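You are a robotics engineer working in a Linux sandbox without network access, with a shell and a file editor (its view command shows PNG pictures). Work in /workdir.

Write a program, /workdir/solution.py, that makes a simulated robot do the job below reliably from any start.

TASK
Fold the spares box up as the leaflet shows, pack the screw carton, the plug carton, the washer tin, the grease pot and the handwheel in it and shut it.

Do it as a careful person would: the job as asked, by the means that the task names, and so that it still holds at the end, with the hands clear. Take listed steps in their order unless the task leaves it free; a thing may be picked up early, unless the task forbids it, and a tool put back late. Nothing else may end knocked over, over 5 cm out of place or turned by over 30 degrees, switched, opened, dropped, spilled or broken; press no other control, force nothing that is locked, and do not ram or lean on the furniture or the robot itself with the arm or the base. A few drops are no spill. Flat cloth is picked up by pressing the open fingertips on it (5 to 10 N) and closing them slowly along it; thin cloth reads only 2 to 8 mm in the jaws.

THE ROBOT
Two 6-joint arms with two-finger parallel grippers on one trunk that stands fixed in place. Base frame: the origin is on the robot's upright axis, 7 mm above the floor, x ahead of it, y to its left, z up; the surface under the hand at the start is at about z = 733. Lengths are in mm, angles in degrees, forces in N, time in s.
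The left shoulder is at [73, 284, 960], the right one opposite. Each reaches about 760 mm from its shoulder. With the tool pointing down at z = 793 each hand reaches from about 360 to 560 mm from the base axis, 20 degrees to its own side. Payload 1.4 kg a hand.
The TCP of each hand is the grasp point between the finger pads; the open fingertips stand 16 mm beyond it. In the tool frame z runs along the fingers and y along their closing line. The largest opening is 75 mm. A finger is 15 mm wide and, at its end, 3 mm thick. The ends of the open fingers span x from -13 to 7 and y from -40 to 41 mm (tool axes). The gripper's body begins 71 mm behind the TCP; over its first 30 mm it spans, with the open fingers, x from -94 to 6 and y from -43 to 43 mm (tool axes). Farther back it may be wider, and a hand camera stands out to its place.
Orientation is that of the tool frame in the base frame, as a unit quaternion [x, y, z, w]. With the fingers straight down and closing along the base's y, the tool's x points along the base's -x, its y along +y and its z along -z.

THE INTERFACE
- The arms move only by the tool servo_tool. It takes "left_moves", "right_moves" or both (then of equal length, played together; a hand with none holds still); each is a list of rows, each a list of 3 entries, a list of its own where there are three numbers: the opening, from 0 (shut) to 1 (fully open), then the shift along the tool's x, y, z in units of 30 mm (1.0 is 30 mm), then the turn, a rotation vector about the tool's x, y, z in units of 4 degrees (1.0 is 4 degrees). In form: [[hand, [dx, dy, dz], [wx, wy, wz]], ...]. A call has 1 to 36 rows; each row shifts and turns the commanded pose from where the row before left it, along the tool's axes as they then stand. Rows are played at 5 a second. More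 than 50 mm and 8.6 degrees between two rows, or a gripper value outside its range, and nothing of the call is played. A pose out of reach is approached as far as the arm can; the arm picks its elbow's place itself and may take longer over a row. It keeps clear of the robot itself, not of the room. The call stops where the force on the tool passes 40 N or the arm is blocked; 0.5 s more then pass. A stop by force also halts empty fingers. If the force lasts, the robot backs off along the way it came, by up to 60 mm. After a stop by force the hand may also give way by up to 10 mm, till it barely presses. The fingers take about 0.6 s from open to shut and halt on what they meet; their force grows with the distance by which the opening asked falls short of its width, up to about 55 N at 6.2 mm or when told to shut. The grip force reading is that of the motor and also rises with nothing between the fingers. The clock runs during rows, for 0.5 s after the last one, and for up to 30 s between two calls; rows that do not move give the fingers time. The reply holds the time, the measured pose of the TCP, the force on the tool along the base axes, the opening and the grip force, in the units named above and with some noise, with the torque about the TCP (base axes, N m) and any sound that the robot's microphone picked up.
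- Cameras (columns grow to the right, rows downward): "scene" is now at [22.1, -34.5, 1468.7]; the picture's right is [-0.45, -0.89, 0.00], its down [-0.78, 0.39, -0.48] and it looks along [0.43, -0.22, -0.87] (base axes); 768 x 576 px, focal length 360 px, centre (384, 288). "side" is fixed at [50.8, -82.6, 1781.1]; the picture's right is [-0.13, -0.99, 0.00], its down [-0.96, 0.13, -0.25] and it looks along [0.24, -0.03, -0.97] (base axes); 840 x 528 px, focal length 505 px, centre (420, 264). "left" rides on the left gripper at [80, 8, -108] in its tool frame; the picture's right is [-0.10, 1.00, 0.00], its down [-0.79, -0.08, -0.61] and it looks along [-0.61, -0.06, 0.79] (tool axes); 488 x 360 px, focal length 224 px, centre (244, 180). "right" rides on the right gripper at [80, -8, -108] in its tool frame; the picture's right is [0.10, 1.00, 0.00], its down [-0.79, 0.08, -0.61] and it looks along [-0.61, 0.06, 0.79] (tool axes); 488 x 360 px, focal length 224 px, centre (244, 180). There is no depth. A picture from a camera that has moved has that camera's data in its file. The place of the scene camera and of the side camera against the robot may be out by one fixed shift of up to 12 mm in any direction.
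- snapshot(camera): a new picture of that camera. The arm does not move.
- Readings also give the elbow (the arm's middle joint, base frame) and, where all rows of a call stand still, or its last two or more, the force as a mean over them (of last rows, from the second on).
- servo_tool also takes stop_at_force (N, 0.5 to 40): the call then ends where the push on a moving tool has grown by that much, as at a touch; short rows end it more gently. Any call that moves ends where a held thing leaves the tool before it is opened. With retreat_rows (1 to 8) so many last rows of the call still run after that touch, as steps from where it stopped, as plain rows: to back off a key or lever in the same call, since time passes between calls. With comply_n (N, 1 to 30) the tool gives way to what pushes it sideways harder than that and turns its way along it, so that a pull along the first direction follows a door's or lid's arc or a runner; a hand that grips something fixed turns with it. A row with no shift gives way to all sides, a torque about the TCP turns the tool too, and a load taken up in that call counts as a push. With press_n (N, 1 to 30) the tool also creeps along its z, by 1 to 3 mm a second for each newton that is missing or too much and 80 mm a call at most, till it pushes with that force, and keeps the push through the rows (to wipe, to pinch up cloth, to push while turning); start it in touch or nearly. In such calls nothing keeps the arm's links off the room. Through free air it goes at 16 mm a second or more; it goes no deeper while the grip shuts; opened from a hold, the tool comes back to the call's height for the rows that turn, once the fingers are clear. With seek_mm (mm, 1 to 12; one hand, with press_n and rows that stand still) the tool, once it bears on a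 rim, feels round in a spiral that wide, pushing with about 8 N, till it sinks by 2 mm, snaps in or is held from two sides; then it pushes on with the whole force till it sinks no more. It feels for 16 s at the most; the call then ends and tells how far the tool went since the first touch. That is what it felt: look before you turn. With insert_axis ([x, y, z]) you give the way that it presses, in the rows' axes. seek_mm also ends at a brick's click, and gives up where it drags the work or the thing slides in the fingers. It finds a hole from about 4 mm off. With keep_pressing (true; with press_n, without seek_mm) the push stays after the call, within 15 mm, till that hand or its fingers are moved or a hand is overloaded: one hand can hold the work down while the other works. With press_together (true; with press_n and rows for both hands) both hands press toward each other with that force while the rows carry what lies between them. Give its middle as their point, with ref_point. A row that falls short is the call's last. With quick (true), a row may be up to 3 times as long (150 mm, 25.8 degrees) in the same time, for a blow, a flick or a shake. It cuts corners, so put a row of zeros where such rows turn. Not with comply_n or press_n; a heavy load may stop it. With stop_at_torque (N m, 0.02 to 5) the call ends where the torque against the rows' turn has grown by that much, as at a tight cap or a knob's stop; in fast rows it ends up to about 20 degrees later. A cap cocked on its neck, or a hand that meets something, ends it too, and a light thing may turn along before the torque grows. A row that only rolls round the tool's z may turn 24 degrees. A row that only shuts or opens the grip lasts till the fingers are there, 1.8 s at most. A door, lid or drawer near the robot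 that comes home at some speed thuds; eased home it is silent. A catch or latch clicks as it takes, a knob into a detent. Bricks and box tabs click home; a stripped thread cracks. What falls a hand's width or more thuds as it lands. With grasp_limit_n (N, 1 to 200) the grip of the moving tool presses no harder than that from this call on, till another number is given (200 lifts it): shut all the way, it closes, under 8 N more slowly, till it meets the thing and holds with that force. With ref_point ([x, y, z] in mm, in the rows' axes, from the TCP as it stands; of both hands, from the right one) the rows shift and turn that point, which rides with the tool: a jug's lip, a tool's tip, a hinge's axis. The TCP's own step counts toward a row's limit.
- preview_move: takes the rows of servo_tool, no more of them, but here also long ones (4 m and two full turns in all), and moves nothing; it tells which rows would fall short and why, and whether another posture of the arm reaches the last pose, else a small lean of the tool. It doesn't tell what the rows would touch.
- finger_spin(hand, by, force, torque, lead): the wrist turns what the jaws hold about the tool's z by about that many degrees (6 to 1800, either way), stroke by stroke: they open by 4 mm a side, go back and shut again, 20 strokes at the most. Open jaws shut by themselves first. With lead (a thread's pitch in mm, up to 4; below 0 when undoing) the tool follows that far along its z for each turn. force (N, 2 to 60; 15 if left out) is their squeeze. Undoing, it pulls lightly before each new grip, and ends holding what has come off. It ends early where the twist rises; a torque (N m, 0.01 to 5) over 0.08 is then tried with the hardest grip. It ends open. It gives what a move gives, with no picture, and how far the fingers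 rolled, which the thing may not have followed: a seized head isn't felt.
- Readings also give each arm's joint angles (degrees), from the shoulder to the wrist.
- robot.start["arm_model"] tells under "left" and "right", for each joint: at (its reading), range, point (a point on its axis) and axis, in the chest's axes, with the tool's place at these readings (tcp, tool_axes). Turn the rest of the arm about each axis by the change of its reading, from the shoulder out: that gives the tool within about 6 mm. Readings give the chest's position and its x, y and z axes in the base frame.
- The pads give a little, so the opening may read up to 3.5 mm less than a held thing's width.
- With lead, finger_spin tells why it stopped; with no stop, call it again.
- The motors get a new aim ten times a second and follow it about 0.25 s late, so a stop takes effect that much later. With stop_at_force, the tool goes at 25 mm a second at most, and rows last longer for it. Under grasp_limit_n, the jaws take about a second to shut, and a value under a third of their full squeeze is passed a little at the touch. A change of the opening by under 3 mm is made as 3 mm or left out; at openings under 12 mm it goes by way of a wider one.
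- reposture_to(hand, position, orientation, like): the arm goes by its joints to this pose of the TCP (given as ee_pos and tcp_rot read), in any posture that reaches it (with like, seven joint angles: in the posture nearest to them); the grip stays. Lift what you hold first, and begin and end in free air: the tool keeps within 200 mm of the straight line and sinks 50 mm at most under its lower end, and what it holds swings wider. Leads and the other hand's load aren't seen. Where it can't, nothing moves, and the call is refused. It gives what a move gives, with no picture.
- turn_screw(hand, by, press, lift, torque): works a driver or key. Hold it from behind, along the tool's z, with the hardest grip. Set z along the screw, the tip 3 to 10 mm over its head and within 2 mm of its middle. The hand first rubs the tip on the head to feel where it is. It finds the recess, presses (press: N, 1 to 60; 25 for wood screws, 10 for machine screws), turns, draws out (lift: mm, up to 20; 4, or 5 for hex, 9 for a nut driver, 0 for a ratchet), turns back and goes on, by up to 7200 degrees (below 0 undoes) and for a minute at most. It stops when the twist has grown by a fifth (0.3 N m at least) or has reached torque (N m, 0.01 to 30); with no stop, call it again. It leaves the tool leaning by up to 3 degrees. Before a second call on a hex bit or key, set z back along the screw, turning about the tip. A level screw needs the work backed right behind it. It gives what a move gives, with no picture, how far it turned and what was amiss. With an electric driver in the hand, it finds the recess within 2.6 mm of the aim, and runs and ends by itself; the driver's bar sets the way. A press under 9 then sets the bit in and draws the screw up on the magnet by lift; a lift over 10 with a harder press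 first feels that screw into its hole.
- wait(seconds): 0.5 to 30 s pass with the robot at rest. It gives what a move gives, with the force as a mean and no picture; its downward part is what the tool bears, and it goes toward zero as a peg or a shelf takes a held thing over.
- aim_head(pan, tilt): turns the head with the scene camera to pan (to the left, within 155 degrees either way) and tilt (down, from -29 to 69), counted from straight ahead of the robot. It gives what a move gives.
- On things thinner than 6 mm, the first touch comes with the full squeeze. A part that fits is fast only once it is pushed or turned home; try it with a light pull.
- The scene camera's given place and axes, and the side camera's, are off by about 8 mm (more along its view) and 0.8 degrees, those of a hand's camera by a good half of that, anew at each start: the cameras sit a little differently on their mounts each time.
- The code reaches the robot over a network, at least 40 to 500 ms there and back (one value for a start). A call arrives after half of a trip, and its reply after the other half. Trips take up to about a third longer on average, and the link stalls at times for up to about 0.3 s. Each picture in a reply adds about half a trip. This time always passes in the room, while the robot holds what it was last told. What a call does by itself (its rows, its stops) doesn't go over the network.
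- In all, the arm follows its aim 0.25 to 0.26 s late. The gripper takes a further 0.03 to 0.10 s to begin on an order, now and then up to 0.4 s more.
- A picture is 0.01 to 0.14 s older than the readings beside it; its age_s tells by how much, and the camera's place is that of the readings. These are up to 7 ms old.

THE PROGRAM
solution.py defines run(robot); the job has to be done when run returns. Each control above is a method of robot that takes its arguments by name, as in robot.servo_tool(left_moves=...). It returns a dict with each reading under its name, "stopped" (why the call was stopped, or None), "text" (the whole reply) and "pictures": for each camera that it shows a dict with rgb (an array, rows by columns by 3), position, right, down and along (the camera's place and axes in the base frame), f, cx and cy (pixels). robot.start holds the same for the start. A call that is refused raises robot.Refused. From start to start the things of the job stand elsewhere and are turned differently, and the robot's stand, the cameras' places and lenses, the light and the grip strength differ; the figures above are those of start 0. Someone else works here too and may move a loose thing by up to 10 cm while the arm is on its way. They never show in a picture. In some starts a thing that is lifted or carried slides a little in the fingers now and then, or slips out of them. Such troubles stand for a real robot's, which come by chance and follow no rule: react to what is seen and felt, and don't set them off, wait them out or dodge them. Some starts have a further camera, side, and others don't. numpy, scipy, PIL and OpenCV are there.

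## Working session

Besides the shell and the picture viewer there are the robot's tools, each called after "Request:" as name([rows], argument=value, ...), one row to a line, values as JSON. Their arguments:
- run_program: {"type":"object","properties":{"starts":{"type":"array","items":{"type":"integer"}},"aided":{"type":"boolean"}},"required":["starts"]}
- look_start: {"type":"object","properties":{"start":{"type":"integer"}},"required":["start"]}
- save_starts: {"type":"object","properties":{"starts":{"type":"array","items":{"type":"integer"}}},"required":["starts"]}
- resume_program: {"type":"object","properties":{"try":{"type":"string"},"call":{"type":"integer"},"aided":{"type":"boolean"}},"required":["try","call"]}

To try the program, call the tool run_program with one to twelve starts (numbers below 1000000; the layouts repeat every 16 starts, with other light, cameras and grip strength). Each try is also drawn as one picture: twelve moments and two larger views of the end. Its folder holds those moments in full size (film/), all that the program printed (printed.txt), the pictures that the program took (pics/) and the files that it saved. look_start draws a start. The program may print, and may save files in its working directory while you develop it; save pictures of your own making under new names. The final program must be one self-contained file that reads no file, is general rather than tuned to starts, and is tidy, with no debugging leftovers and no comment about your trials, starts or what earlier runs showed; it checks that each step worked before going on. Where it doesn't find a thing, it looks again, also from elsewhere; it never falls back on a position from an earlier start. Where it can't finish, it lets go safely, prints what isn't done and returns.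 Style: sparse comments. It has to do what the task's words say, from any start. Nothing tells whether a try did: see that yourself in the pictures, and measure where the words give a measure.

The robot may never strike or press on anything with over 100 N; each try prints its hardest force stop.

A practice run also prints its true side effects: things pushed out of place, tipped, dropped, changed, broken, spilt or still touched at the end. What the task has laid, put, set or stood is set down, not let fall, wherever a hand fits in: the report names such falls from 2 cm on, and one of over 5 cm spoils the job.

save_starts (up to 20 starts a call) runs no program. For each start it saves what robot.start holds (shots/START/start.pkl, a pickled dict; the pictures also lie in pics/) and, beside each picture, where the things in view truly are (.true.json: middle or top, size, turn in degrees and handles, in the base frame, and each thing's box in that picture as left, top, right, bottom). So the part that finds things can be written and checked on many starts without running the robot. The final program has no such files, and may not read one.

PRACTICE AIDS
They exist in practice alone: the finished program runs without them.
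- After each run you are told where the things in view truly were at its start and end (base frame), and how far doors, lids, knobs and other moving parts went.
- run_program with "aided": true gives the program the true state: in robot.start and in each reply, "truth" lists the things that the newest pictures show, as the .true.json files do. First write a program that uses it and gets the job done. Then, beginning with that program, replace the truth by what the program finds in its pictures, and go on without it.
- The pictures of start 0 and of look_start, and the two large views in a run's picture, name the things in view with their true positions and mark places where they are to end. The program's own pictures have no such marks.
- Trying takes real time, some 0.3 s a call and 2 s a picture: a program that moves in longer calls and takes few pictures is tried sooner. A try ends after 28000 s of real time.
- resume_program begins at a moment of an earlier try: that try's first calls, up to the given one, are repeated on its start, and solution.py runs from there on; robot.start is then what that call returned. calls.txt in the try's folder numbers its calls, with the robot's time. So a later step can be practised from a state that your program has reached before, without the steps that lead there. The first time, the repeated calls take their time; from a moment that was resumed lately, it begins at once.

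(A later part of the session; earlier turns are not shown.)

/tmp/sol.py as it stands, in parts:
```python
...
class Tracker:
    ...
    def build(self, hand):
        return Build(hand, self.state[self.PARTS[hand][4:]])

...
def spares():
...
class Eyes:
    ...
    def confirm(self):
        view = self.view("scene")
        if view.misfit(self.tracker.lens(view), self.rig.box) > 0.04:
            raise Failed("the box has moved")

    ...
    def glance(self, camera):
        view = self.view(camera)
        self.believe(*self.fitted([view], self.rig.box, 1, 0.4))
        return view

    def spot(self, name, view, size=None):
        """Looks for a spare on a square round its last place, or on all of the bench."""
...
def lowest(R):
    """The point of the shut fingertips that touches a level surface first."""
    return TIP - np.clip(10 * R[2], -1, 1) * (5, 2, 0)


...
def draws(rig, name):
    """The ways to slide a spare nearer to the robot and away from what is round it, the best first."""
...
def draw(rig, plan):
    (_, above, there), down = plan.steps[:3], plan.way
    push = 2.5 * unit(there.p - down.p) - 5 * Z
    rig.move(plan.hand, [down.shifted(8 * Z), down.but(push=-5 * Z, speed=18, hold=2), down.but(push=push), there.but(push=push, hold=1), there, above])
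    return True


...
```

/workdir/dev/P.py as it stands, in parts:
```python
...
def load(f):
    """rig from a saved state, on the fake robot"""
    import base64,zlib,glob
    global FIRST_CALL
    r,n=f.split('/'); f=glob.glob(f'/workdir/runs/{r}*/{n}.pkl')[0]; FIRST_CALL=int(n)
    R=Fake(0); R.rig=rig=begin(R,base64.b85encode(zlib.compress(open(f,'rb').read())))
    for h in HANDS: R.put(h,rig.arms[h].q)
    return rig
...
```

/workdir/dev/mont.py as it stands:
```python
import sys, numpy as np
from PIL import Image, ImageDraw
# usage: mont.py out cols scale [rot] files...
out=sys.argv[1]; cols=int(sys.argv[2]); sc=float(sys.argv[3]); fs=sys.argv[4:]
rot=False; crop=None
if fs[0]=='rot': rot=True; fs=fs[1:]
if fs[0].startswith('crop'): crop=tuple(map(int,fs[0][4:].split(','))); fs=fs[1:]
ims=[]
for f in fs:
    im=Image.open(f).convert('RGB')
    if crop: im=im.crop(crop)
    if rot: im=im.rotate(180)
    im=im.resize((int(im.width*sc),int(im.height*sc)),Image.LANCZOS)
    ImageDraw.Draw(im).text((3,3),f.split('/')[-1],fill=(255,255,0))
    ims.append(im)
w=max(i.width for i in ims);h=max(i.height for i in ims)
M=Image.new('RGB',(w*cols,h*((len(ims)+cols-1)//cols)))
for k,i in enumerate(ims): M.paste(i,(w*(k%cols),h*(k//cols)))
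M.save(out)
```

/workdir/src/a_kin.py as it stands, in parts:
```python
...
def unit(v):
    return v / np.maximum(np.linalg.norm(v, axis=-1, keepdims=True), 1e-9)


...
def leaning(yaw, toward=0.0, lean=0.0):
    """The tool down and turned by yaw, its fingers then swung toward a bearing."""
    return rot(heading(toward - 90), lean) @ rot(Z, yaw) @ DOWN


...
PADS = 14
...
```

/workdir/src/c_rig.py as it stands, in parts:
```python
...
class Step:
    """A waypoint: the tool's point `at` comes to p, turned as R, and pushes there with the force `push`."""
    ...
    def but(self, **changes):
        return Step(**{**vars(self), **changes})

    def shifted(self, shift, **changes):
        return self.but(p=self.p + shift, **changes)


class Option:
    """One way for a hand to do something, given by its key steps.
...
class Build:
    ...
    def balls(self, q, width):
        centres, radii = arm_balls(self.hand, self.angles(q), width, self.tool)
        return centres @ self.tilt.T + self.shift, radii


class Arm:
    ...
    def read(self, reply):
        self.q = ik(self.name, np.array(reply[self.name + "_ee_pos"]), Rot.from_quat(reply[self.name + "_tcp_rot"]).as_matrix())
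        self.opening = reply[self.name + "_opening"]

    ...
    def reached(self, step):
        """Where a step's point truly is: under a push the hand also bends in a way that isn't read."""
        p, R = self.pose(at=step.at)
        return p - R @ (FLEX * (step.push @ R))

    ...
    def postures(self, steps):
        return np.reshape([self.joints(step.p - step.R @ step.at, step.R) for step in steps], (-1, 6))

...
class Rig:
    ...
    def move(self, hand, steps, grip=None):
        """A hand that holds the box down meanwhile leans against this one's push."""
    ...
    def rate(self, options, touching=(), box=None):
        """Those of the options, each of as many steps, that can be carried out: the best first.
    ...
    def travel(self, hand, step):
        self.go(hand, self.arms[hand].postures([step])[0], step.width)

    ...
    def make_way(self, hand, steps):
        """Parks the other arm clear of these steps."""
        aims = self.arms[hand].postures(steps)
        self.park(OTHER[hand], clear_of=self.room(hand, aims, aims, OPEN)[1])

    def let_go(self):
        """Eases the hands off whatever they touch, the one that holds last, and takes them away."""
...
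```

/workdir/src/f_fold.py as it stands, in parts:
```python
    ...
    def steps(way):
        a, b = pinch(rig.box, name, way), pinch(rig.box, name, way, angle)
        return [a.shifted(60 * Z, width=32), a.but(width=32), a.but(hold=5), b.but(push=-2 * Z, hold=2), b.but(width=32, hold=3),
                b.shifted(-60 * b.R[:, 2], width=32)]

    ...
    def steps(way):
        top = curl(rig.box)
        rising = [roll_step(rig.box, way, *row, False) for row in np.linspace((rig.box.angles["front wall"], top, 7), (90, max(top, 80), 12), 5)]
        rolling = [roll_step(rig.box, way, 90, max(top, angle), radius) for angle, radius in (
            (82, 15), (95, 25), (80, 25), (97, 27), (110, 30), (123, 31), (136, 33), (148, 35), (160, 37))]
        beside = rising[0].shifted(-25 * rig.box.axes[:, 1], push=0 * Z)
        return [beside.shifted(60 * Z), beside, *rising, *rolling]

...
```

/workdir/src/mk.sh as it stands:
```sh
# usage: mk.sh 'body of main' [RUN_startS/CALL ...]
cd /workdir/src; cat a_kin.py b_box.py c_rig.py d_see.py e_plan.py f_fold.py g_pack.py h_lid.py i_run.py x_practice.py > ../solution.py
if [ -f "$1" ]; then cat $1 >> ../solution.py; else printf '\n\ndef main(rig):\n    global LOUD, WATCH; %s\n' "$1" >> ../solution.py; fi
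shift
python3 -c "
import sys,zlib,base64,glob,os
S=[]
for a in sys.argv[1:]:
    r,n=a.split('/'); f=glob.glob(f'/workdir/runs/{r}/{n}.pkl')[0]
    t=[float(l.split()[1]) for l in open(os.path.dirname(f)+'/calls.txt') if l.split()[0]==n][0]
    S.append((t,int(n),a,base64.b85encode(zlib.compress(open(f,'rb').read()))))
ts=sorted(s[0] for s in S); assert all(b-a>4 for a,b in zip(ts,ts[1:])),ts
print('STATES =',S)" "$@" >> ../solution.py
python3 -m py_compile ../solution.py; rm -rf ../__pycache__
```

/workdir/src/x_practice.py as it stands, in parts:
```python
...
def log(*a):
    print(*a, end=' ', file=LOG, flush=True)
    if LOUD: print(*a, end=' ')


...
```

View /workdir/v/a.png

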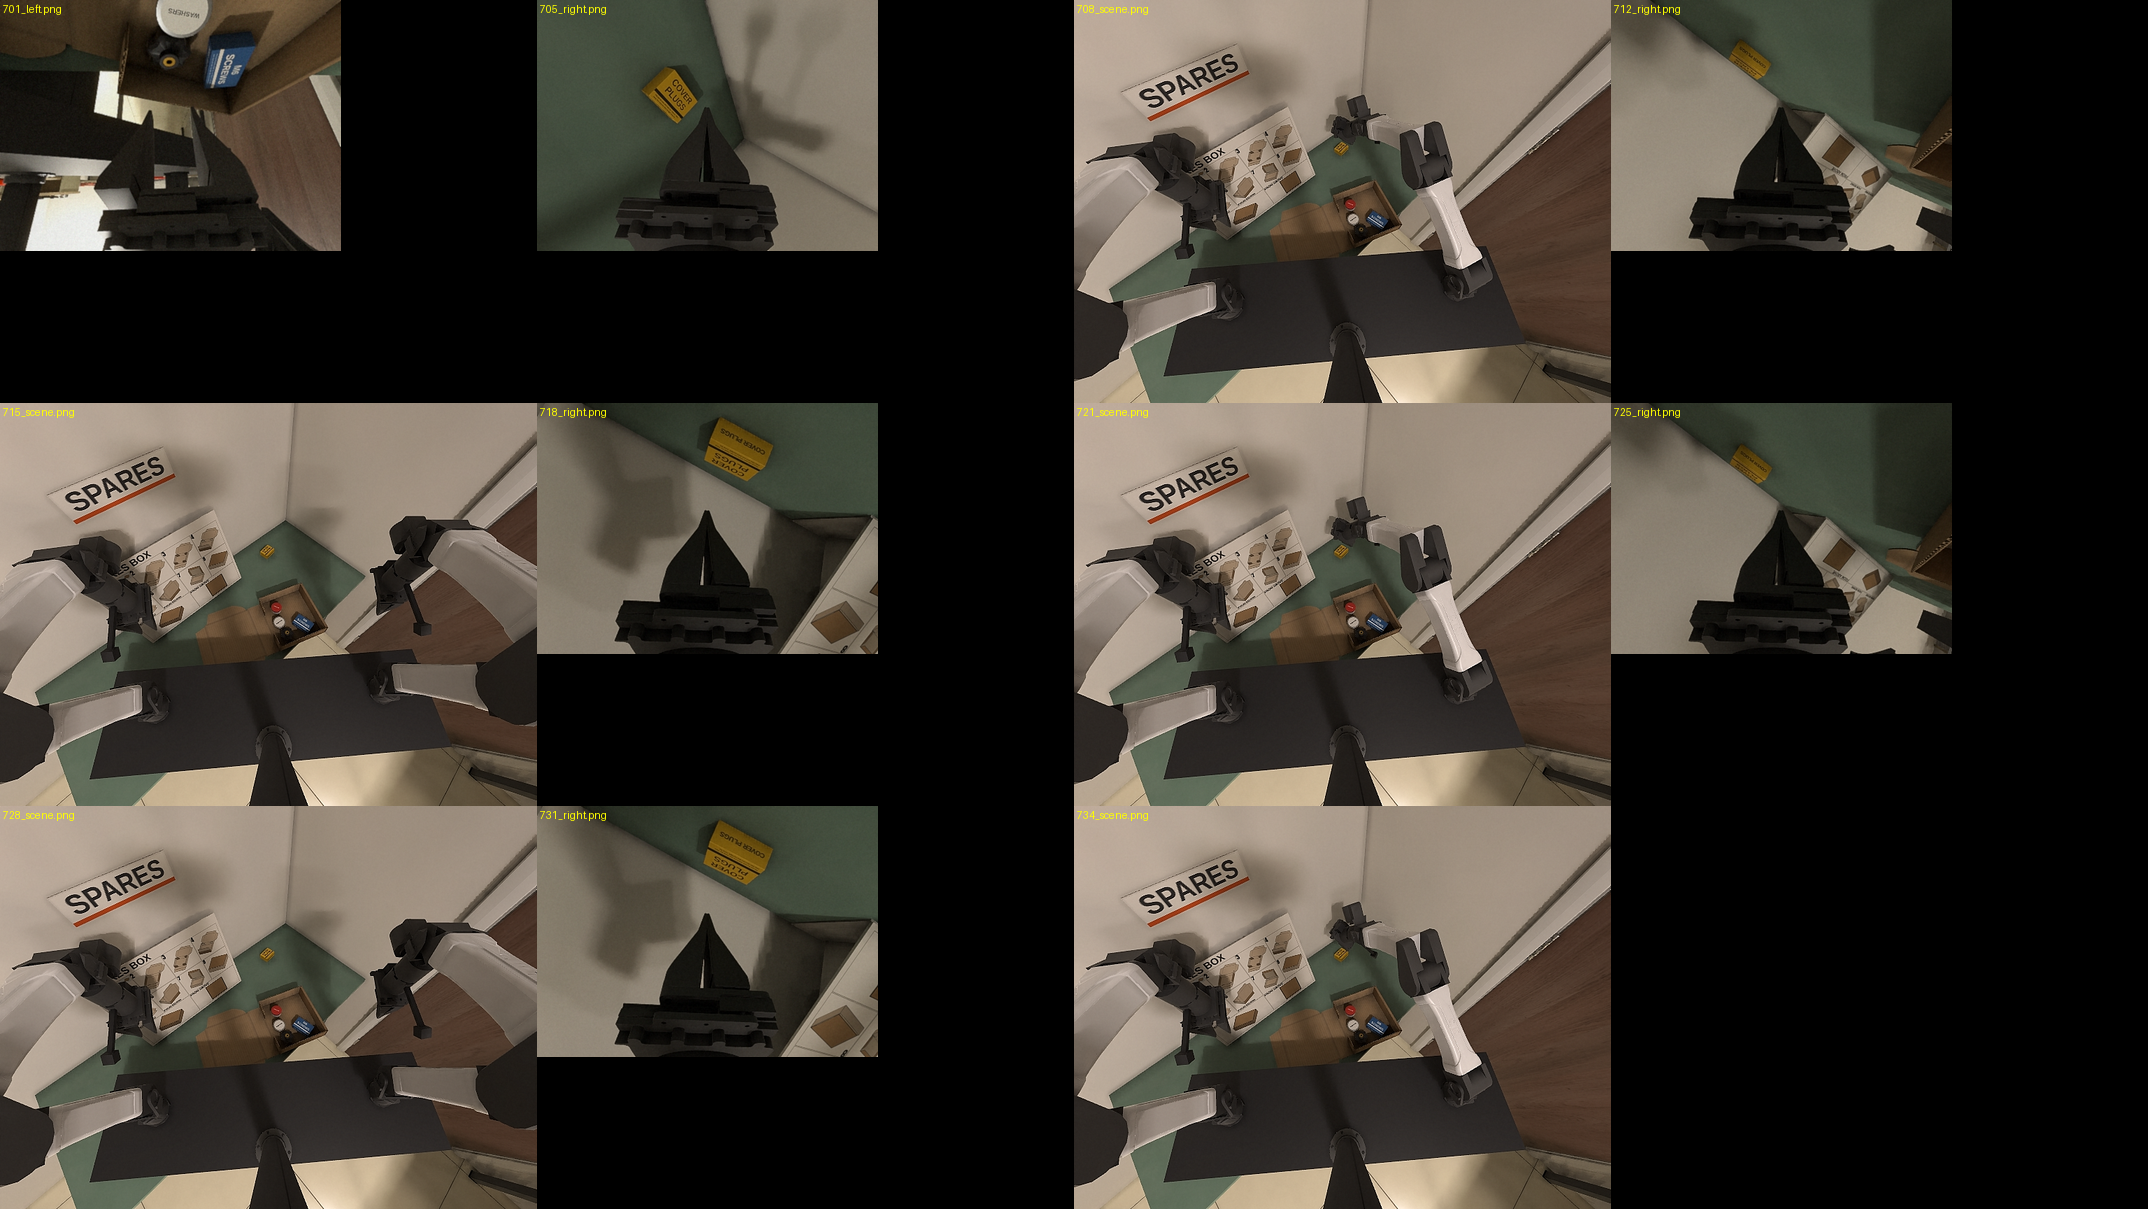

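```bash
cd /workdir/dev; grep -n "def arm_balls" -B22 -A28 ../src/a_kin.py; python3 - <<'E'
exec(open('P.py').read())
rig=load('151_start60/1640')
name='plug carton'; sp=rig.spares[name]; print(sp.foot,sp.size)
d=draws(rig,name); print(len(d))
seen=set()
for o in d:
    k=id(o.way)
    if k in seen: continue
    seen.add(k); arm=rig.arms[o.hand]; q=arm.postures([o.way]); c,r=arm.build.balls(q,0)
    low=c[0,:,2]-r-sp.foot[2]
    print(o.hand,round(o.merit,1),'z',o.way.R[:,2].round(2),'x',o.way.R[:,0].round(2),q[0].round(),'low',PADS+low[PADS:].argmin(),low[PADS:].min().round(),(o.steps[2].p-o.way.p).round())
    if len(seen)>14: break
E
```

```text
92-    R = R @ rot(X, -s * q[..., 5]) @ np.array([[0, 0, 1.0], [0, 1, 0], [-1, 0, 0]])
93-    return np.stack(points, -2), np.stack(axes, -2), points[-1] + R @ (44.0, 0, 166.2), R
94-
95-
96-def sag(hand, q):
97-    """How far the links' weight bends the arm beyond its readings."""
98-    points, axes, p, R = frames(hand, q)
99-    centres = np.concatenate([(points[..., 1:4, :] + points[..., 2:5, :]) / 2, (p + R @ (-44, 0, -120))[..., None, :]], -2)
100-    levers = np.cross(centres[..., None, :, :] - points[..., None, :], axes[..., None, :])[..., 2]
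101-    borne = np.arange(6)[:, None] < (2, 3, 4, 6)
102-    return (levers * borne) @ (1.4, 1.0, 0.45, 1.0) * np.array([0, 1, 1, 8, 8, 8]) / 1000
103-
104-
105-# Balls (x, y, z, radius) in the tool frame that cover a finger, and the gripper with its camera.
106-FINGER_BALLS = np.array([(1, 1.5, 11, 5), (0, 3, 0, 6), (-11, 3, 0, 6), (-2, 5, -16, 8), (-20, 5, -16, 8),
107-                         (-4, 8, -34, 10), (-30, 8, -34, 10), (-2, 14, -54, 12), (-34, 14, -62, 13),
108-                         (-59, 9, -51, 14), (-85, 15, -62, 12)], float)
109-BODY_BALLS = np.array([(x, y, -83, 14 if y else 19) for x in (-10, -44, -79) for y in (-30, 0, 30)]
110-                      + [(-44, 0, -115, 32), (-43, 0, -160, 34), (10, 8, -116, 12), (46, 8, -118, 16), (85, 8, -121, 18)], float)
111-PADS = 14
112-
113-
114:def arm_balls(hand, q, width, shift=0 * Z):
115-    """Centres and radii of the balls that cover an arm in each posture; the first PADS are the fingers' ends."""
116-    points, axes, p, R = frames(hand, q)
117-    fingers = np.repeat(FINGER_BALLS, 2, 0)
118-    sign = np.resize([1.0, -1.0], len(fingers))
119-    fingers[:, 1] *= sign
120-    tool = np.vstack([fingers, BODY_BALLS * (1, SIDE[hand], 1, 1)])
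121-    spread = np.r_[sign, np.zeros(len(BODY_BALLS))] * np.reshape(width, (-1, 1)) / 2
122-    centres = [p[:, None] + (tool[:, :3] + shift + spread[..., None] * Y) @ R.transpose(0, 2, 1)]
123-    links = [(points[:, 4] + SIDE[hand] * axes[:, 4] * d, 37) for d in (22, 70)]
124-    links += [(points[:, 3], 46), ((points[:, 3] + points[:, 4]) / 2 + SIDE[hand] * axes[:, 4] * 55, 30)]
125-    fore = points[:, 2] - points[:, 3]
126-    links += [(points[:, 3] + fore * t + np.cross(axes[:, 1], fore) * min(0.4 * t, 0.15), 36 + 10 * t) for t in np.linspace(0.15, 1, 7)]
127-    links += [(points[:, 2] + (points[:, 1] - points[:, 2]) * t, 42) for t in (0.15, 0.3, 0.45, 0.6)]
128-    centres += [c[:, None] for c, _ in links]
129-    return np.concatenate(centres, 1), np.r_[tool[:, 3], [r for _, r in links]]
130-
131-
132-def block(origin, axes, low, high):
133-    low, high = np.minimum(low, high), np.maximum(low, high)
134-    return origin + axes @ (low + high) / 2, axes, (high - low) / 2
135-
136-
137-def block_gaps(centres, radii, blocks):
138-    """Each ball's gap to the nearest block, as far as it is under 80."""
139-    radii = np.broadcast_to(radii, centres.shape[:-1])
140-    gaps, heights = np.full(radii.shape, 80.0), centres[..., 2] - radii
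141-    for middle, axes, half in blocks:
142-        near = heights - gaps < middle[2] + np.abs(axes[2]) @ half
[677.  -40.  741.3] [54. 40. 22.]
1606
right -106.1 z [ 0.6  0.5 -0.6] x [-0.2 -0.7 -0.7] [ 23.  73.  47.  13.  79. -34.] low 35 39.0 [-104.  -60.    0.]
right -106.1 z [ 0.6  0.3 -0.8] x [-0.2  1.   0.2] [19. 74. 47. 21. 86. 99.] low 19 46.0 [-104.  -60.    0.]
right -106.2 z [ 0.6  0.4 -0.7] x [ 0.3 -0.9 -0.3] [ 25.  72.  50.  16.  81. -73.] low 14 54.0 [-104.  -60.    0.]
right -106.5 z [ 0.6  0.1 -0.8] x [-0.2  1.   0. ] [21. 73. 48. 21. 95. 98.] low 19 53.0 [-104.  -60.    0.]
right -106.5 z [ 0.5  0.5 -0.7] x [ 0.6 -0.8 -0.2] [ 22.  71.  52.  17.  71. -92.] low 14 53.0 [-104.  -60.    0.]
right -106.5 z [ 0.4  0.7 -0.6] x [ 0.6 -0.7 -0.4] [ 19.  73.  49.  18.  59. -90.] low 14 50.0 [-104.  -60.    0.]
right -106.7 z [ 0.5  0.4 -0.8] x [ 0.5 -0.8 -0.1] [ 25.  74.  46.  23.  82. -93.] low 14 56.0 [-104.  -60.    0.]
right -106.7 z [ 0.7  0.3 -0.7] x [-0.5  0.9 -0.1] [18. 73. 51. 14. 85. 79.] low 15 51.0 [-85. -85.   0.]
right -106.8 z [ 0.7  0.1 -0.7] x [-0.4  0.9 -0.2] [21. 72. 52. 14. 96. 77.] low 15 53.0 [-104.  -60.    0.]
right -106.8 z [ 0.6  0.5 -0.6] x [ 0.  -0.8 -0.6] [ 24.  71.  53.   8.  80. -53.] low 14 52.0 [-104.  -60.    0.]
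right -107.4 z [ 0.5  0.6 -0.6] x [ 0.3 -0.8 -0.5] [ 22.  71.  54.  11.  69. -71.] low 14 51.0 [-104.  -60.    0.]
right -107.4 z [ 0.6  0.4 -0.7] x [-0.5  0.8  0.1] [16. 77. 44. 18. 76. 81.] low 19 46.0 [-104.  -60.    0.]
right -107.5 z [ 0.7  0.3 -0.6] x [-0.2 -0.8 -0.6] [ 26.  73.  49.  10.  91. -36.] low 35 47.0 [-85. -85.   0.]
right -107.5 z [ 0.6  0.5 -0.6] x [-0.5  0.8  0.1] [16. 74. 54.  6. 74. 82.] low 19 41.0 [-85. -85.   0.]
right -107.7 z [ 0.7  0.3 -0.7] x [ 0.2 -1.  -0.2] [ 28.  73.  49.  15.  92. -74.] low 14 52.0 [-104.  -60.    0.]
```

```bash
cd /workdir/src; cat > /tmp/m.py <<'E'
def main(rig):
    global LOUD
    LOUD=True
    name='plug carton'; sp=rig.spares[name]
    def pick():
        d=draws(rig,name)
        return max(d,key=lambda o:o.merit+200*(o.way.R[:,2]@(0.6,0.5,-0.6)+o.way.R[:,0]@(-0.2,-0.7,-0.7)))
    plan=pick()
    rig.make_way(plan.hand, plan.steps); rig.travel(plan.hand, plan.steps[0])
    rig.eyes.spot(name, rig.eyes.glance(plan.hand), 260); rig.eyes.confirm()
    plan=pick(); rig.travel(plan.hand, plan.steps[0])
    T=rig.robot.T
    log(sp.foot,T[name]['centre'],plan.way.R[:,2],plan.way.R[:,0],plan.way.at,plan.steps[2].p-plan.way.p)
    (_, above, there), down = plan.steps[:3], plan.way
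    push = 2.5 * unit(there.p - down.p) - 5 * Z
    arm=rig.arms[plan.hand]
    for s in [down.shifted(8 * Z), down, down.but(push=-5 * Z, speed=18, hold=2), down.but(push=push)]+[down.shifted(t*(there.p-down.p),push=push) for t in (.15,.3,.6)]:
        rig.move(plan.hand,[s]); r=rig.robot.last
        log('\n',arm.reached(s)-s.p,r['right_ft_force'],(arm.told-arm.q))
        rig.robot.snapshot(camera='right'); log(T[name]['centre'])
    rig.robot.snapshot(camera='scene')
E
sh mk.sh /tmp/m.py 151_start60/607
```

```text
(no output)
```

Request:
resume_program(try="151_start60", call=607, aided=true)

```text
start 60: the program ran to its end; ended at 1267 s after 21 calls; force stops 0; side effects: none; picture: runs/153_start60/film.png
truly, at the start (base frame, mm): spares box middle [340.0, 34.0, 741.0], turned 44.0 degrees; screw carton middle [490.0, -228.0, 750.0], turned -105.0 degrees; spares box inside top [339.0, 35.0, 742.0], turned 44.0 degrees; plug carton middle [673.0, -34.0, 750.0], turned -43.0 degrees; washer tin middle [559.0, -162.0, 749.0], turned 178.0 degrees; grease pot middle [594.0, -225.0, 751.0], turned -139.0 degrees; handwheel middle [603.0, 69.0, 751.0], turned 52.0 degrees; spares box back wall middle [259.0, 117.0, 741.0], turned to -0.0 degrees (shut 90.0, open 0.0); spares box left back ear middle [169.0, 29.0, 741.0], turned to 0.0 degrees (shut 90.0, open 0.0); spares box left side middle [250.0, -54.0, 741.0], turned to 0.0 degrees (shut 90.0, open 0.0); spares box lid middle [181.0, 196.0, 741.0], turned to 0.0 degrees (shut 90.0, open 0.0); spares box front wall middle [421.0, -49.0, 741.0], turned to -0.0 degrees (shut 90.0, open 0.0); spares box right back ear middle [349.0, 205.0, 741.0], turned to 0.0 degrees (shut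 90.0, open 0.0); spares box right side middle [430.0, 122.0, 741.0], turned to 0.0 degrees (shut 90.0, open 0.0); spares box left front ear middle [332.0, -138.0, 741.0], turned to -0.0 degrees (shut 90.0, open 0.0); spares box wall top middle [441.0, -69.0, 741.0], turned to -0.0 degrees (shut 90.0, open 0.0)
truly, at the end (base frame, mm): spares box middle [339.0, -99.0, 741.0], turned 18.0 degrees; screw carton middle [484.0, -329.0, 750.0], turned -133.0 degrees; spares box inside top [338.0, -98.0, 742.0], turned 18.0 degrees; plug carton middle [674.0, -34.0, 750.0], turned -43.0 degrees; washer tin middle [550.0, -290.0, 749.0], turned 134.0 degrees; grease pot middle [594.0, -225.0, 751.0], turned -139.0 degrees; handwheel middle [563.0, 30.0, 751.0], turned 50.0 degrees; spares box right side middle [435.0, -67.0, 765.0], turned to 90.1 degrees (shut 90.0, open 0.0); spares box right back ear middle [381.0, 8.0, 765.0], turned to 90.4 degrees (shut 90.0, open 0.0); leaflet middle [459.0, 287.0, 886.0], turned -51.0 degrees; spares box lid flap middle [233.0, 218.0, 741.0], turned to 0.0 degrees (shut 90.0, open 0.0); spares box inner wall middle [365.0, -180.0, 767.0], turned to 97.1 degrees (shut 90.0, open 0.0); spares box wall top middle [367.0, -183.0, 790.0], turned to 82.0 degrees (shut 90.0, open 0.0); spares box lid middle [267.0, 116.0, 741.0], turned to -0.0 degrees (shut 90.0, open 0.0); spares box right lid wing middle [376.0, 156.0, 741.0], turned to 0.1 degrees (shut 90.0, open 0.0); spares box back wall middle [302.0, 11.0, 741.0], turned to 0.0 degrees (shut 90.0, open 0.0)
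truly, parts that move: spares box back wall turns from 90 (shut) to 0 (open) degrees: -0 at the start, -0 to -0 on the way, 0 at the end; spares box left back ear turns from 90 (shut) to 0 (open) degrees: 0 at the start, 0 to 0 on the way, 0 at the end; spares box left side turns from 90 (shut) to 0 (open) degrees: 0 at the start, 0 to 90.3 on the way, 90.3 at the end; spares box lid turns from 90 (shut) to 0 (open) degrees: 0 at the start, 0 to 0 on the way, -0 at the end; spares box front wall turns from 90 (shut) to 0 (open) degrees: -0 at the start, -0 to 89.5 on the way, 89.5 at the end; spares box right back ear turns from 90 (shut) to 0 (open) degrees: 0 at the start, 0 to 90.4 on the way, 90.4 at the end; spares box right side turns from 90 (shut) to 0 (open) degrees: 0 at the start, 0 to 90.1 on the way, 90.1 at the end; spares box left front ear turns from 90 (shut) to 0 (open) degrees: -0 at the start, -0 to -0 on the way, -0 at the end
[676.4 -42.6 740.6] [673.0, -34.0, 750.0] [ 0.6  0.5 -0.6] [-0.2 -0.7 -0.7] [ 5.  2. 16.] [-103.9  -60.     0. ] 
 [ 0.1 -1.1  1.9] [1.2, -0.6, 1.1] [ 0.3  1.1 -0.1 -0.1  0.2  0.1] [673.0, -34.0, 750.0] 
 [-0.2 -1.2  1. ] [1.1, -0.3, 0.7] [ 0.3  1.   0.  -0.2  0.2  0. ] [673.0, -34.0, 750.0] 
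 [-2.2 -2.2 -4.2] [-1.0, -0.8, 5.0] [0.3 2.9 1.4 4.4 0.4 0.5] [673.0, -34.0, 750.0] 
 [-2.  -2.9 -4.8] [-3.5, -1.1, 7.3] [0.2 3.1 2.1 6.8 0.5 0.8] [673.0, -34.0, 750.0] 
 [ -9.2  -4.  -12.1] [2.9, 0.7, 4.2] [-0.2  1.5  2.1  5.   0.1  0.4] [674.0, -34.0, 750.0] 
 [-14.5  -3.8 -24.3] [4.4, 2.5, 2.1] [-0.4  0.4  1.9  5.1  0.1  0.5] [674.0, -34.0, 750.0] 
 [-17.   -1.2 -23.2] [4.8, 3.4, 0.9] [-0.7  0.4  1.9  4.8  0.3  0.5] [674.0, -34.0, 750.0]
```

```bash
cd /workdir/runs; cat 152_start60/log.txt | cut -c1-300; echo; for r in 14[0-9]_* 150_* 151_*; do [ $r = 151_start60 ] && continue; n=$(grep -o "draw" $r/log.txt | wc -l); [ $n -gt 0 ] && echo "$r: $(grep -oE "(\| [a-z]+|aside [a-z]+|(unseen )?held draw [0-9]+)" $r/log.txt | tr '\n' ' ' | sed -E 's/held draw /d/g; s/unseen /U/g; s/(\| |aside )([a-z])[a-z]*/\2/g')"; done; cd ../dev; python3 mont.py /workdir/v/a.png 4 0.8 $(ls ../runs/153_start60/pics/*right.png | tail -8)
```

```text
 [0. 0. 8.] [-0.8 -1.1  8.6] [-0.3, 0.3, 0.7] [-0.3 -1.   0.2  0.1  0.1 -0.3] [673.0, -34.0, 750.0] 
 [0. 0. 0.] [-4.8 -3.4 -4.3] [-2.5, -1.1, 6.0] [-0.3 -3.3 -1.3 -3.1 -0.6  0.4] [673.0, -34.0, 750.0] 
 [0. 0. 0.] [-4.5 -3.5 -4.2] [2.3, 0.1, 7.0] [-0.2 -3.5 -2.1 -5.3 -0.9  0.6] [673.0, -34.0, 750.0] 
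 [-8.3 -4.8  0. ] [-9.6 -5.7 -4.1] [5.7, 2.3, 2.9] [ 0.2 -1.8 -2.1 -6.9 -0.7  1.2] [668.0, -36.0, 750.0] 
 [-16.6  -9.6   0. ] [-18.   -9.7  -4.1] [5.7, 2.7, 3.8] [ 0.3 -1.7 -2.  -7.2 -0.7  1.4] [660.0, -40.0, 750.0] 
 [-31.2 -18.    0. ] [-32.6 -17.2  -3.9] [4.2, 2.1, 4.0] [ 0.4 -1.6 -2.1 -7.2 -0.8  1.5] [646.0, -48.0, 750.0] 
 [-62.4 -36.    0. ] [-64.  -35.   -3.1] [3.6, 2.7, 3.9] [ 0.4 -1.5 -2.3 -6.8 -0.8  1.3] [615.0, -66.0, 750.0] 
 [-103.9  -60.     0. ] [-105.4  -58.4   -2.3] [2.7, 1.2, 3.5] [ 0.6 -1.4 -2.4 -6.4 -0.7  1.3] [575.0, -90.0, 750.0] 
 [-103.9  -60.     0. ] [-105.5  -57.8   -1.3] [1.9, 1.2, -1.4] [ 0.3  0.8 -0.4  0.2  0.   0.3] [574.0, -90.0, 750.0] 
 [-103.9  -60.    50. ] [-105.8  -59.1   47.2] [0.0, 0.9, -1.6] [ 0.1  0.9  0.8 -0.8 -0.   0.3] [574.0, -90.0, 750.0] 

144_start17: p w d37 p s w g h d332 h 
144_start19: s p g h w d304 
144_start20: s p p p s h g w d313 
144_start22: s p w g h d312 
144_start24: s w g g g s s d3 
144_start25: s p g s w g s w g s s w p h d284 g 
144_start26: w h w h g s d202 p d155 g h s d55 d54 d71 p d237 
144_start28: s w g h d305 p d284 
144_start29: s h s h w d101 d126 d142 d170 d134 h h h 
144_start30: w g g w g s p d176 h d237 w g 
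145_start32: s p g s p w h d306 
145_start33: s p s p g w d211 h d271 
145_start37: w w h g p s s s s s s s s s s 
145_start39: p w w s p h g d325 
145_start41: s p w s g p h d304 
145_start42: w h w h g p s d187 
145_start43: h g w p s d302 
145_start45: s h p s d368 h w p d242 g d305 s 
145_start46: g s d206 w p h d325 p p p p p p p p p 
145_start47: p w w p g h d336 s d326 
146_start37: s d228 
147_start46: p d314 d293 d224 
151_start48: s p g s p w h d306 
151_start49: s p s g p w h d310 
151_start51: s h s h p g w Ud449 Ud448 Ud446 Ud449 Ud446 Ud416 Ud402 d314 
151_start52: s p s h p g w d259 
151_start53: h h g w p s d242 
151_start54: s p s w g h d277 
151_start55: p w s p w h g d215 
151_start57: s p w s g p d200 h d291 
151_start58: w h w h g p s d229 
151_start62: g s w p d180 d156 h d294 
151_start63: p w w p g h d307 s d276 
```

View /workdir/v/a.png

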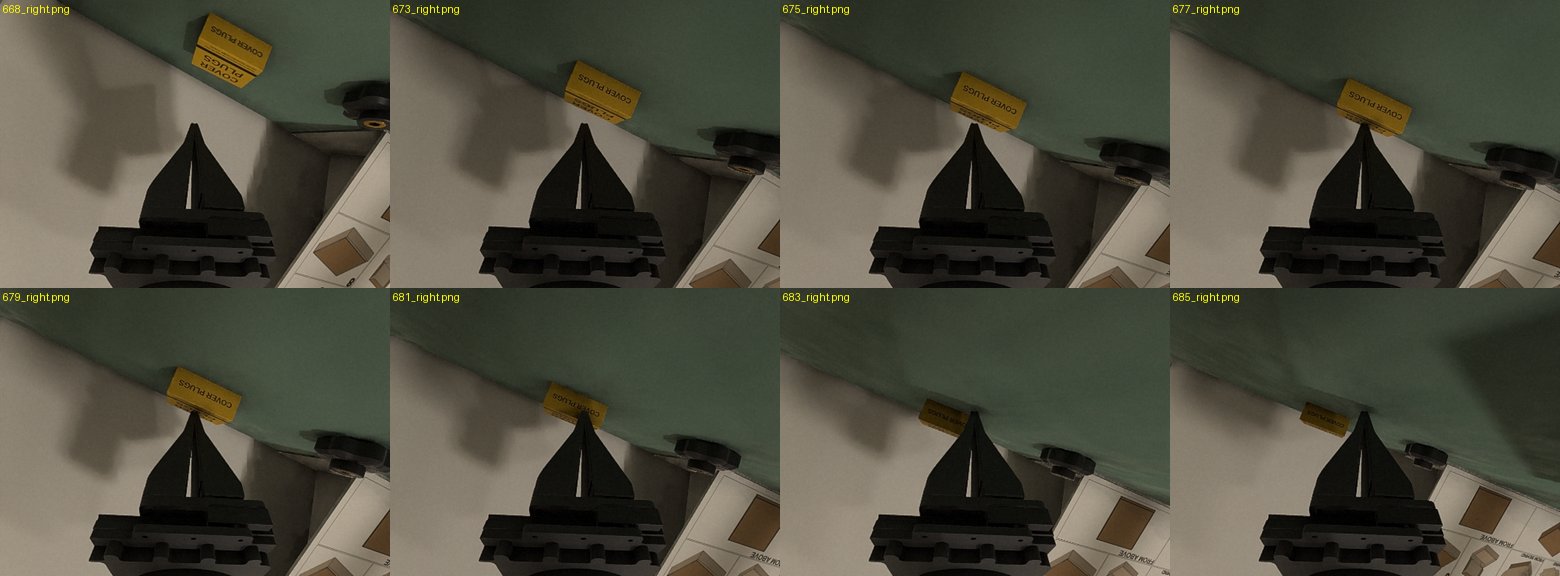

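```bash
cd /workdir/src; grep -n "def lowest" -A6 *.py | head -12; grep -n "def leaning" -A5 *.py | head; cat > /tmp/m.py <<'E'
def main(rig):
    global LOUD
    LOUD=True
    name='screw carton'; sp=rig.spares[name]; T=rig.robot.T
    def options(tx,ty):
        out=[]
        for yaw, toward, lean in product(range(0, 360, 10), range(-72, 73, 24), range(5, 81, 5)):
            R = leaning(yaw, toward, lean)
            if np.hypot(-R[2,0]-tx,abs(R[2,1])-ty)<0.08:
                down = Step(sp.foot + sp.size[2] * Z, R, 0, lowest(R), speed=30)
                out.append(Option('right', [down.shifted(50 * Z), down], 0))
        return rig.rate(out, ("bench", "walls", "base", name))
    rig.robot.snapshot(camera='scene'); sign=1; off=None
    for ty,tx in [(0,-.7),(0,-.4),(0,0),(0,.3),(0,.5),(0,.7),(.3,.7),(.3,.5),(.3,.25),(.3,0),(.3,-.4),(.3,-.65),(.6,-.6),(.6,-.3),(.6,0),(.6,.25),(.6,.5),(.8,.3),(.8,0),(.8,-.3)]:
        o=options(tx,ty)
        if not o: log('\n',tx,ty,'none'); continue
        o=o[0]; rig.make_way('right',o.steps); rig.travel('right',o.steps[0])
        if off is None:
            rig.eyes.spot(name, rig.eyes.glance('right'), 260); off=sp.foot-T[name]['centre']; o=options(tx,ty)[0]
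        down=o.steps[1]; d=sign*np.array([-12.,-12,0])*1.5; sign=-sign; c=np.array(T[name]['centre'])
        o.steps=[o.steps[0],o.steps[0].shifted(d),down.shifted(d)]; o.way=down
        try: draw(rig,o)
        except Failed as f: rig.let_go()
        n=rig.robot.n
        for cam in ('right','scene','left'):
            rig.robot.snapshot(camera=cam)
            if rig.robot.fresh[name]>n: break
        log('\n',-down.R[2],round((T[name]['centre']-c)@unit(d)),rig.robot.fresh[name]>n); sp.foot=T[name]['centre']+off
E
sh mk.sh /tmp/m.py 151_start60/607
```

```text
e_plan.py:42:def lowest(R):
e_plan.py-43-    """The point of the shut fingertips that touches a level surface first."""
e_plan.py-44-    return TIP - np.clip(10 * R[2], -1, 1) * (5, 2, 0)
e_plan.py-45-
e_plan.py-46-
e_plan.py-47-def pinch(box, name, way, angle=None, radius=22):
e_plan.py-48-    """The fingers shut on a standing panel."""
a_kin.py:55:def leaning(yaw, toward=0.0, lean=0.0):
a_kin.py-56-    """The tool down and turned by yaw, its fingers then swung toward a bearing."""
a_kin.py-57-    return rot(heading(toward - 90), lean) @ rot(Z, yaw) @ DOWN
a_kin.py-58-
a_kin.py-59-
a_kin.py-60-def ik(hand, p, R):
```

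Request:
resume_program(try="151_start60", call=607, aided=true)

```text
start 60: the program ran to its end; ended at 1419 s after 57 calls; force stops 0; side effects: none; picture: runs/154_start60/film.png
truly, at the start (base frame, mm): spares box middle [340.0, 34.0, 741.0], turned 44.0 degrees; screw carton middle [490.0, -228.0, 750.0], turned -105.0 degrees; spares box inside top [339.0, 35.0, 742.0], turned 44.0 degrees; plug carton middle [673.0, -34.0, 750.0], turned -43.0 degrees; washer tin middle [559.0, -162.0, 749.0], turned 178.0 degrees; grease pot middle [594.0, -225.0, 751.0], turned -139.0 degrees; handwheel middle [603.0, 69.0, 751.0], turned 52.0 degrees; spares box back wall middle [259.0, 117.0, 741.0], turned to -0.0 degrees (shut 90.0, open 0.0); spares box left back ear middle [169.0, 29.0, 741.0], turned to 0.0 degrees (shut 90.0, open 0.0); spares box left side middle [250.0, -54.0, 741.0], turned to 0.0 degrees (shut 90.0, open 0.0); spares box lid middle [181.0, 196.0, 741.0], turned to 0.0 degrees (shut 90.0, open 0.0); spares box front wall middle [421.0, -49.0, 741.0], turned to -0.0 degrees (shut 90.0, open 0.0); spares box right back ear middle [349.0, 205.0, 741.0], turned to 0.0 degrees (shut 90.0, open 0.0); spares box right side middle [430.0, 122.0, 741.0], turned to 0.0 degrees (shut 90.0, open 0.0); spares box left front ear middle [332.0, -138.0, 741.0], turned to -0.0 degrees (shut 90.0, open 0.0); spares box wall top middle [441.0, -69.0, 741.0], turned to -0.0 degrees (shut 90.0, open 0.0)
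truly, at the end (base frame, mm): spares box middle [339.0, -99.0, 741.0], turned 18.0 degrees; screw carton middle [567.0, -339.0, 750.0], turned -136.0 degrees; spares box inside top [338.0, -98.0, 742.0], turned 18.0 degrees; plug carton middle [673.0, -34.0, 750.0], turned -43.0 degrees; washer tin middle [550.0, -289.0, 749.0], turned 134.0 degrees; grease pot middle [594.0, -225.0, 751.0], turned -139.0 degrees; handwheel middle [563.0, 30.0, 751.0], turned 50.0 degrees; leaflet middle [459.0, 287.0, 886.0], turned -51.0 degrees; spares box lid flap middle [233.0, 218.0, 741.0], turned to 0.0 degrees (shut 90.0, open 0.0); spares box wall top middle [367.0, -183.0, 790.0], turned to 82.0 degrees (shut 90.0, open 0.0); spares box inner wall middle [365.0, -180.0, 767.0], turned to 97.1 degrees (shut 90.0, open 0.0); spares box lid middle [267.0, 116.0, 741.0], turned to -0.0 degrees (shut 90.0, open 0.0); spares box right lid wing middle [376.0, 156.0, 741.0], turned to 0.1 degrees (shut 90.0, open 0.0); spares box right side middle [435.0, -67.0, 765.0], turned to 90.1 degrees (shut 90.0, open 0.0); spares box left lid wing middle [155.0, 83.0, 741.0], turned to 0.0 degrees (shut 90.0, open 0.0); spares box back wall middle [302.0, 11.0, 741.0], turned to 0.0 degrees (shut 90.0, open 0.0)
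truly, parts that move: spares box back wall turns from 90 (shut) to 0 (open) degrees: -0 at the start, -0 to -0 on the way, 0 at the end; spares box left back ear turns from 90 (shut) to 0 (open) degrees: 0 at the start, 0 to 0 on the way, 0 at the end; spares box left side turns from 90 (shut) to 0 (open) degrees: 0 at the start, 0 to 90.3 on the way, 90.3 at the end; spares box lid turns from 90 (shut) to 0 (open) degrees: 0 at the start, 0 to 0 on the way, -0 at the end; spares box front wall turns from 90 (shut) to 0 (open) degrees: -0 at the start, -0 to 89.5 on the way, 89.5 at the end; spares box right back ear turns from 90 (shut) to 0 (open) degrees: 0 at the start, 0 to 0 on the way, 0 at the end; spares box right side turns from 90 (shut) to 0 (open) degrees: 0 at the start, 0 to 90.1 on the way, 90.1 at the end; spares box left front ear turns from 90 (shut) to 0 (open) degrees: -0 at the start, -0 to -0 on the way, -0 at the end

 [-0.6 -0.   0.8] 28 True 
 [-0.4  0.1  0.9] 28 True 
 0 0 none 
 [0.3 0.1 0.9] 23 True 
 [ 0.6 -0.   0.8] 33 True 
 [0.7 0.  0.7] 23 True 
 [0.6 0.3 0.7] 18 True 
 [0.5 0.4 0.8] 25 True 
 [0.2 0.3 0.9] 29 True 
 [-0.   0.3  0.9] 23 True 
 [-0.3  0.3  0.9] 30 True 
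 [-0.7  0.3  0.7] 25 True 
 -0.6 0.6 none 
 [-0.3  0.6  0.7] 31 True 
 [0.1 0.6 0.8] 25 True 
 [0.3 0.6 0.7] 32 True 
 [0.5 0.6 0.6] 1 True 
 [0.2 0.8 0.6] 25 True 
 [ 0.1 -0.8  0.6] 23 True 
 [-0.3  0.7  0.6] 22 True
```

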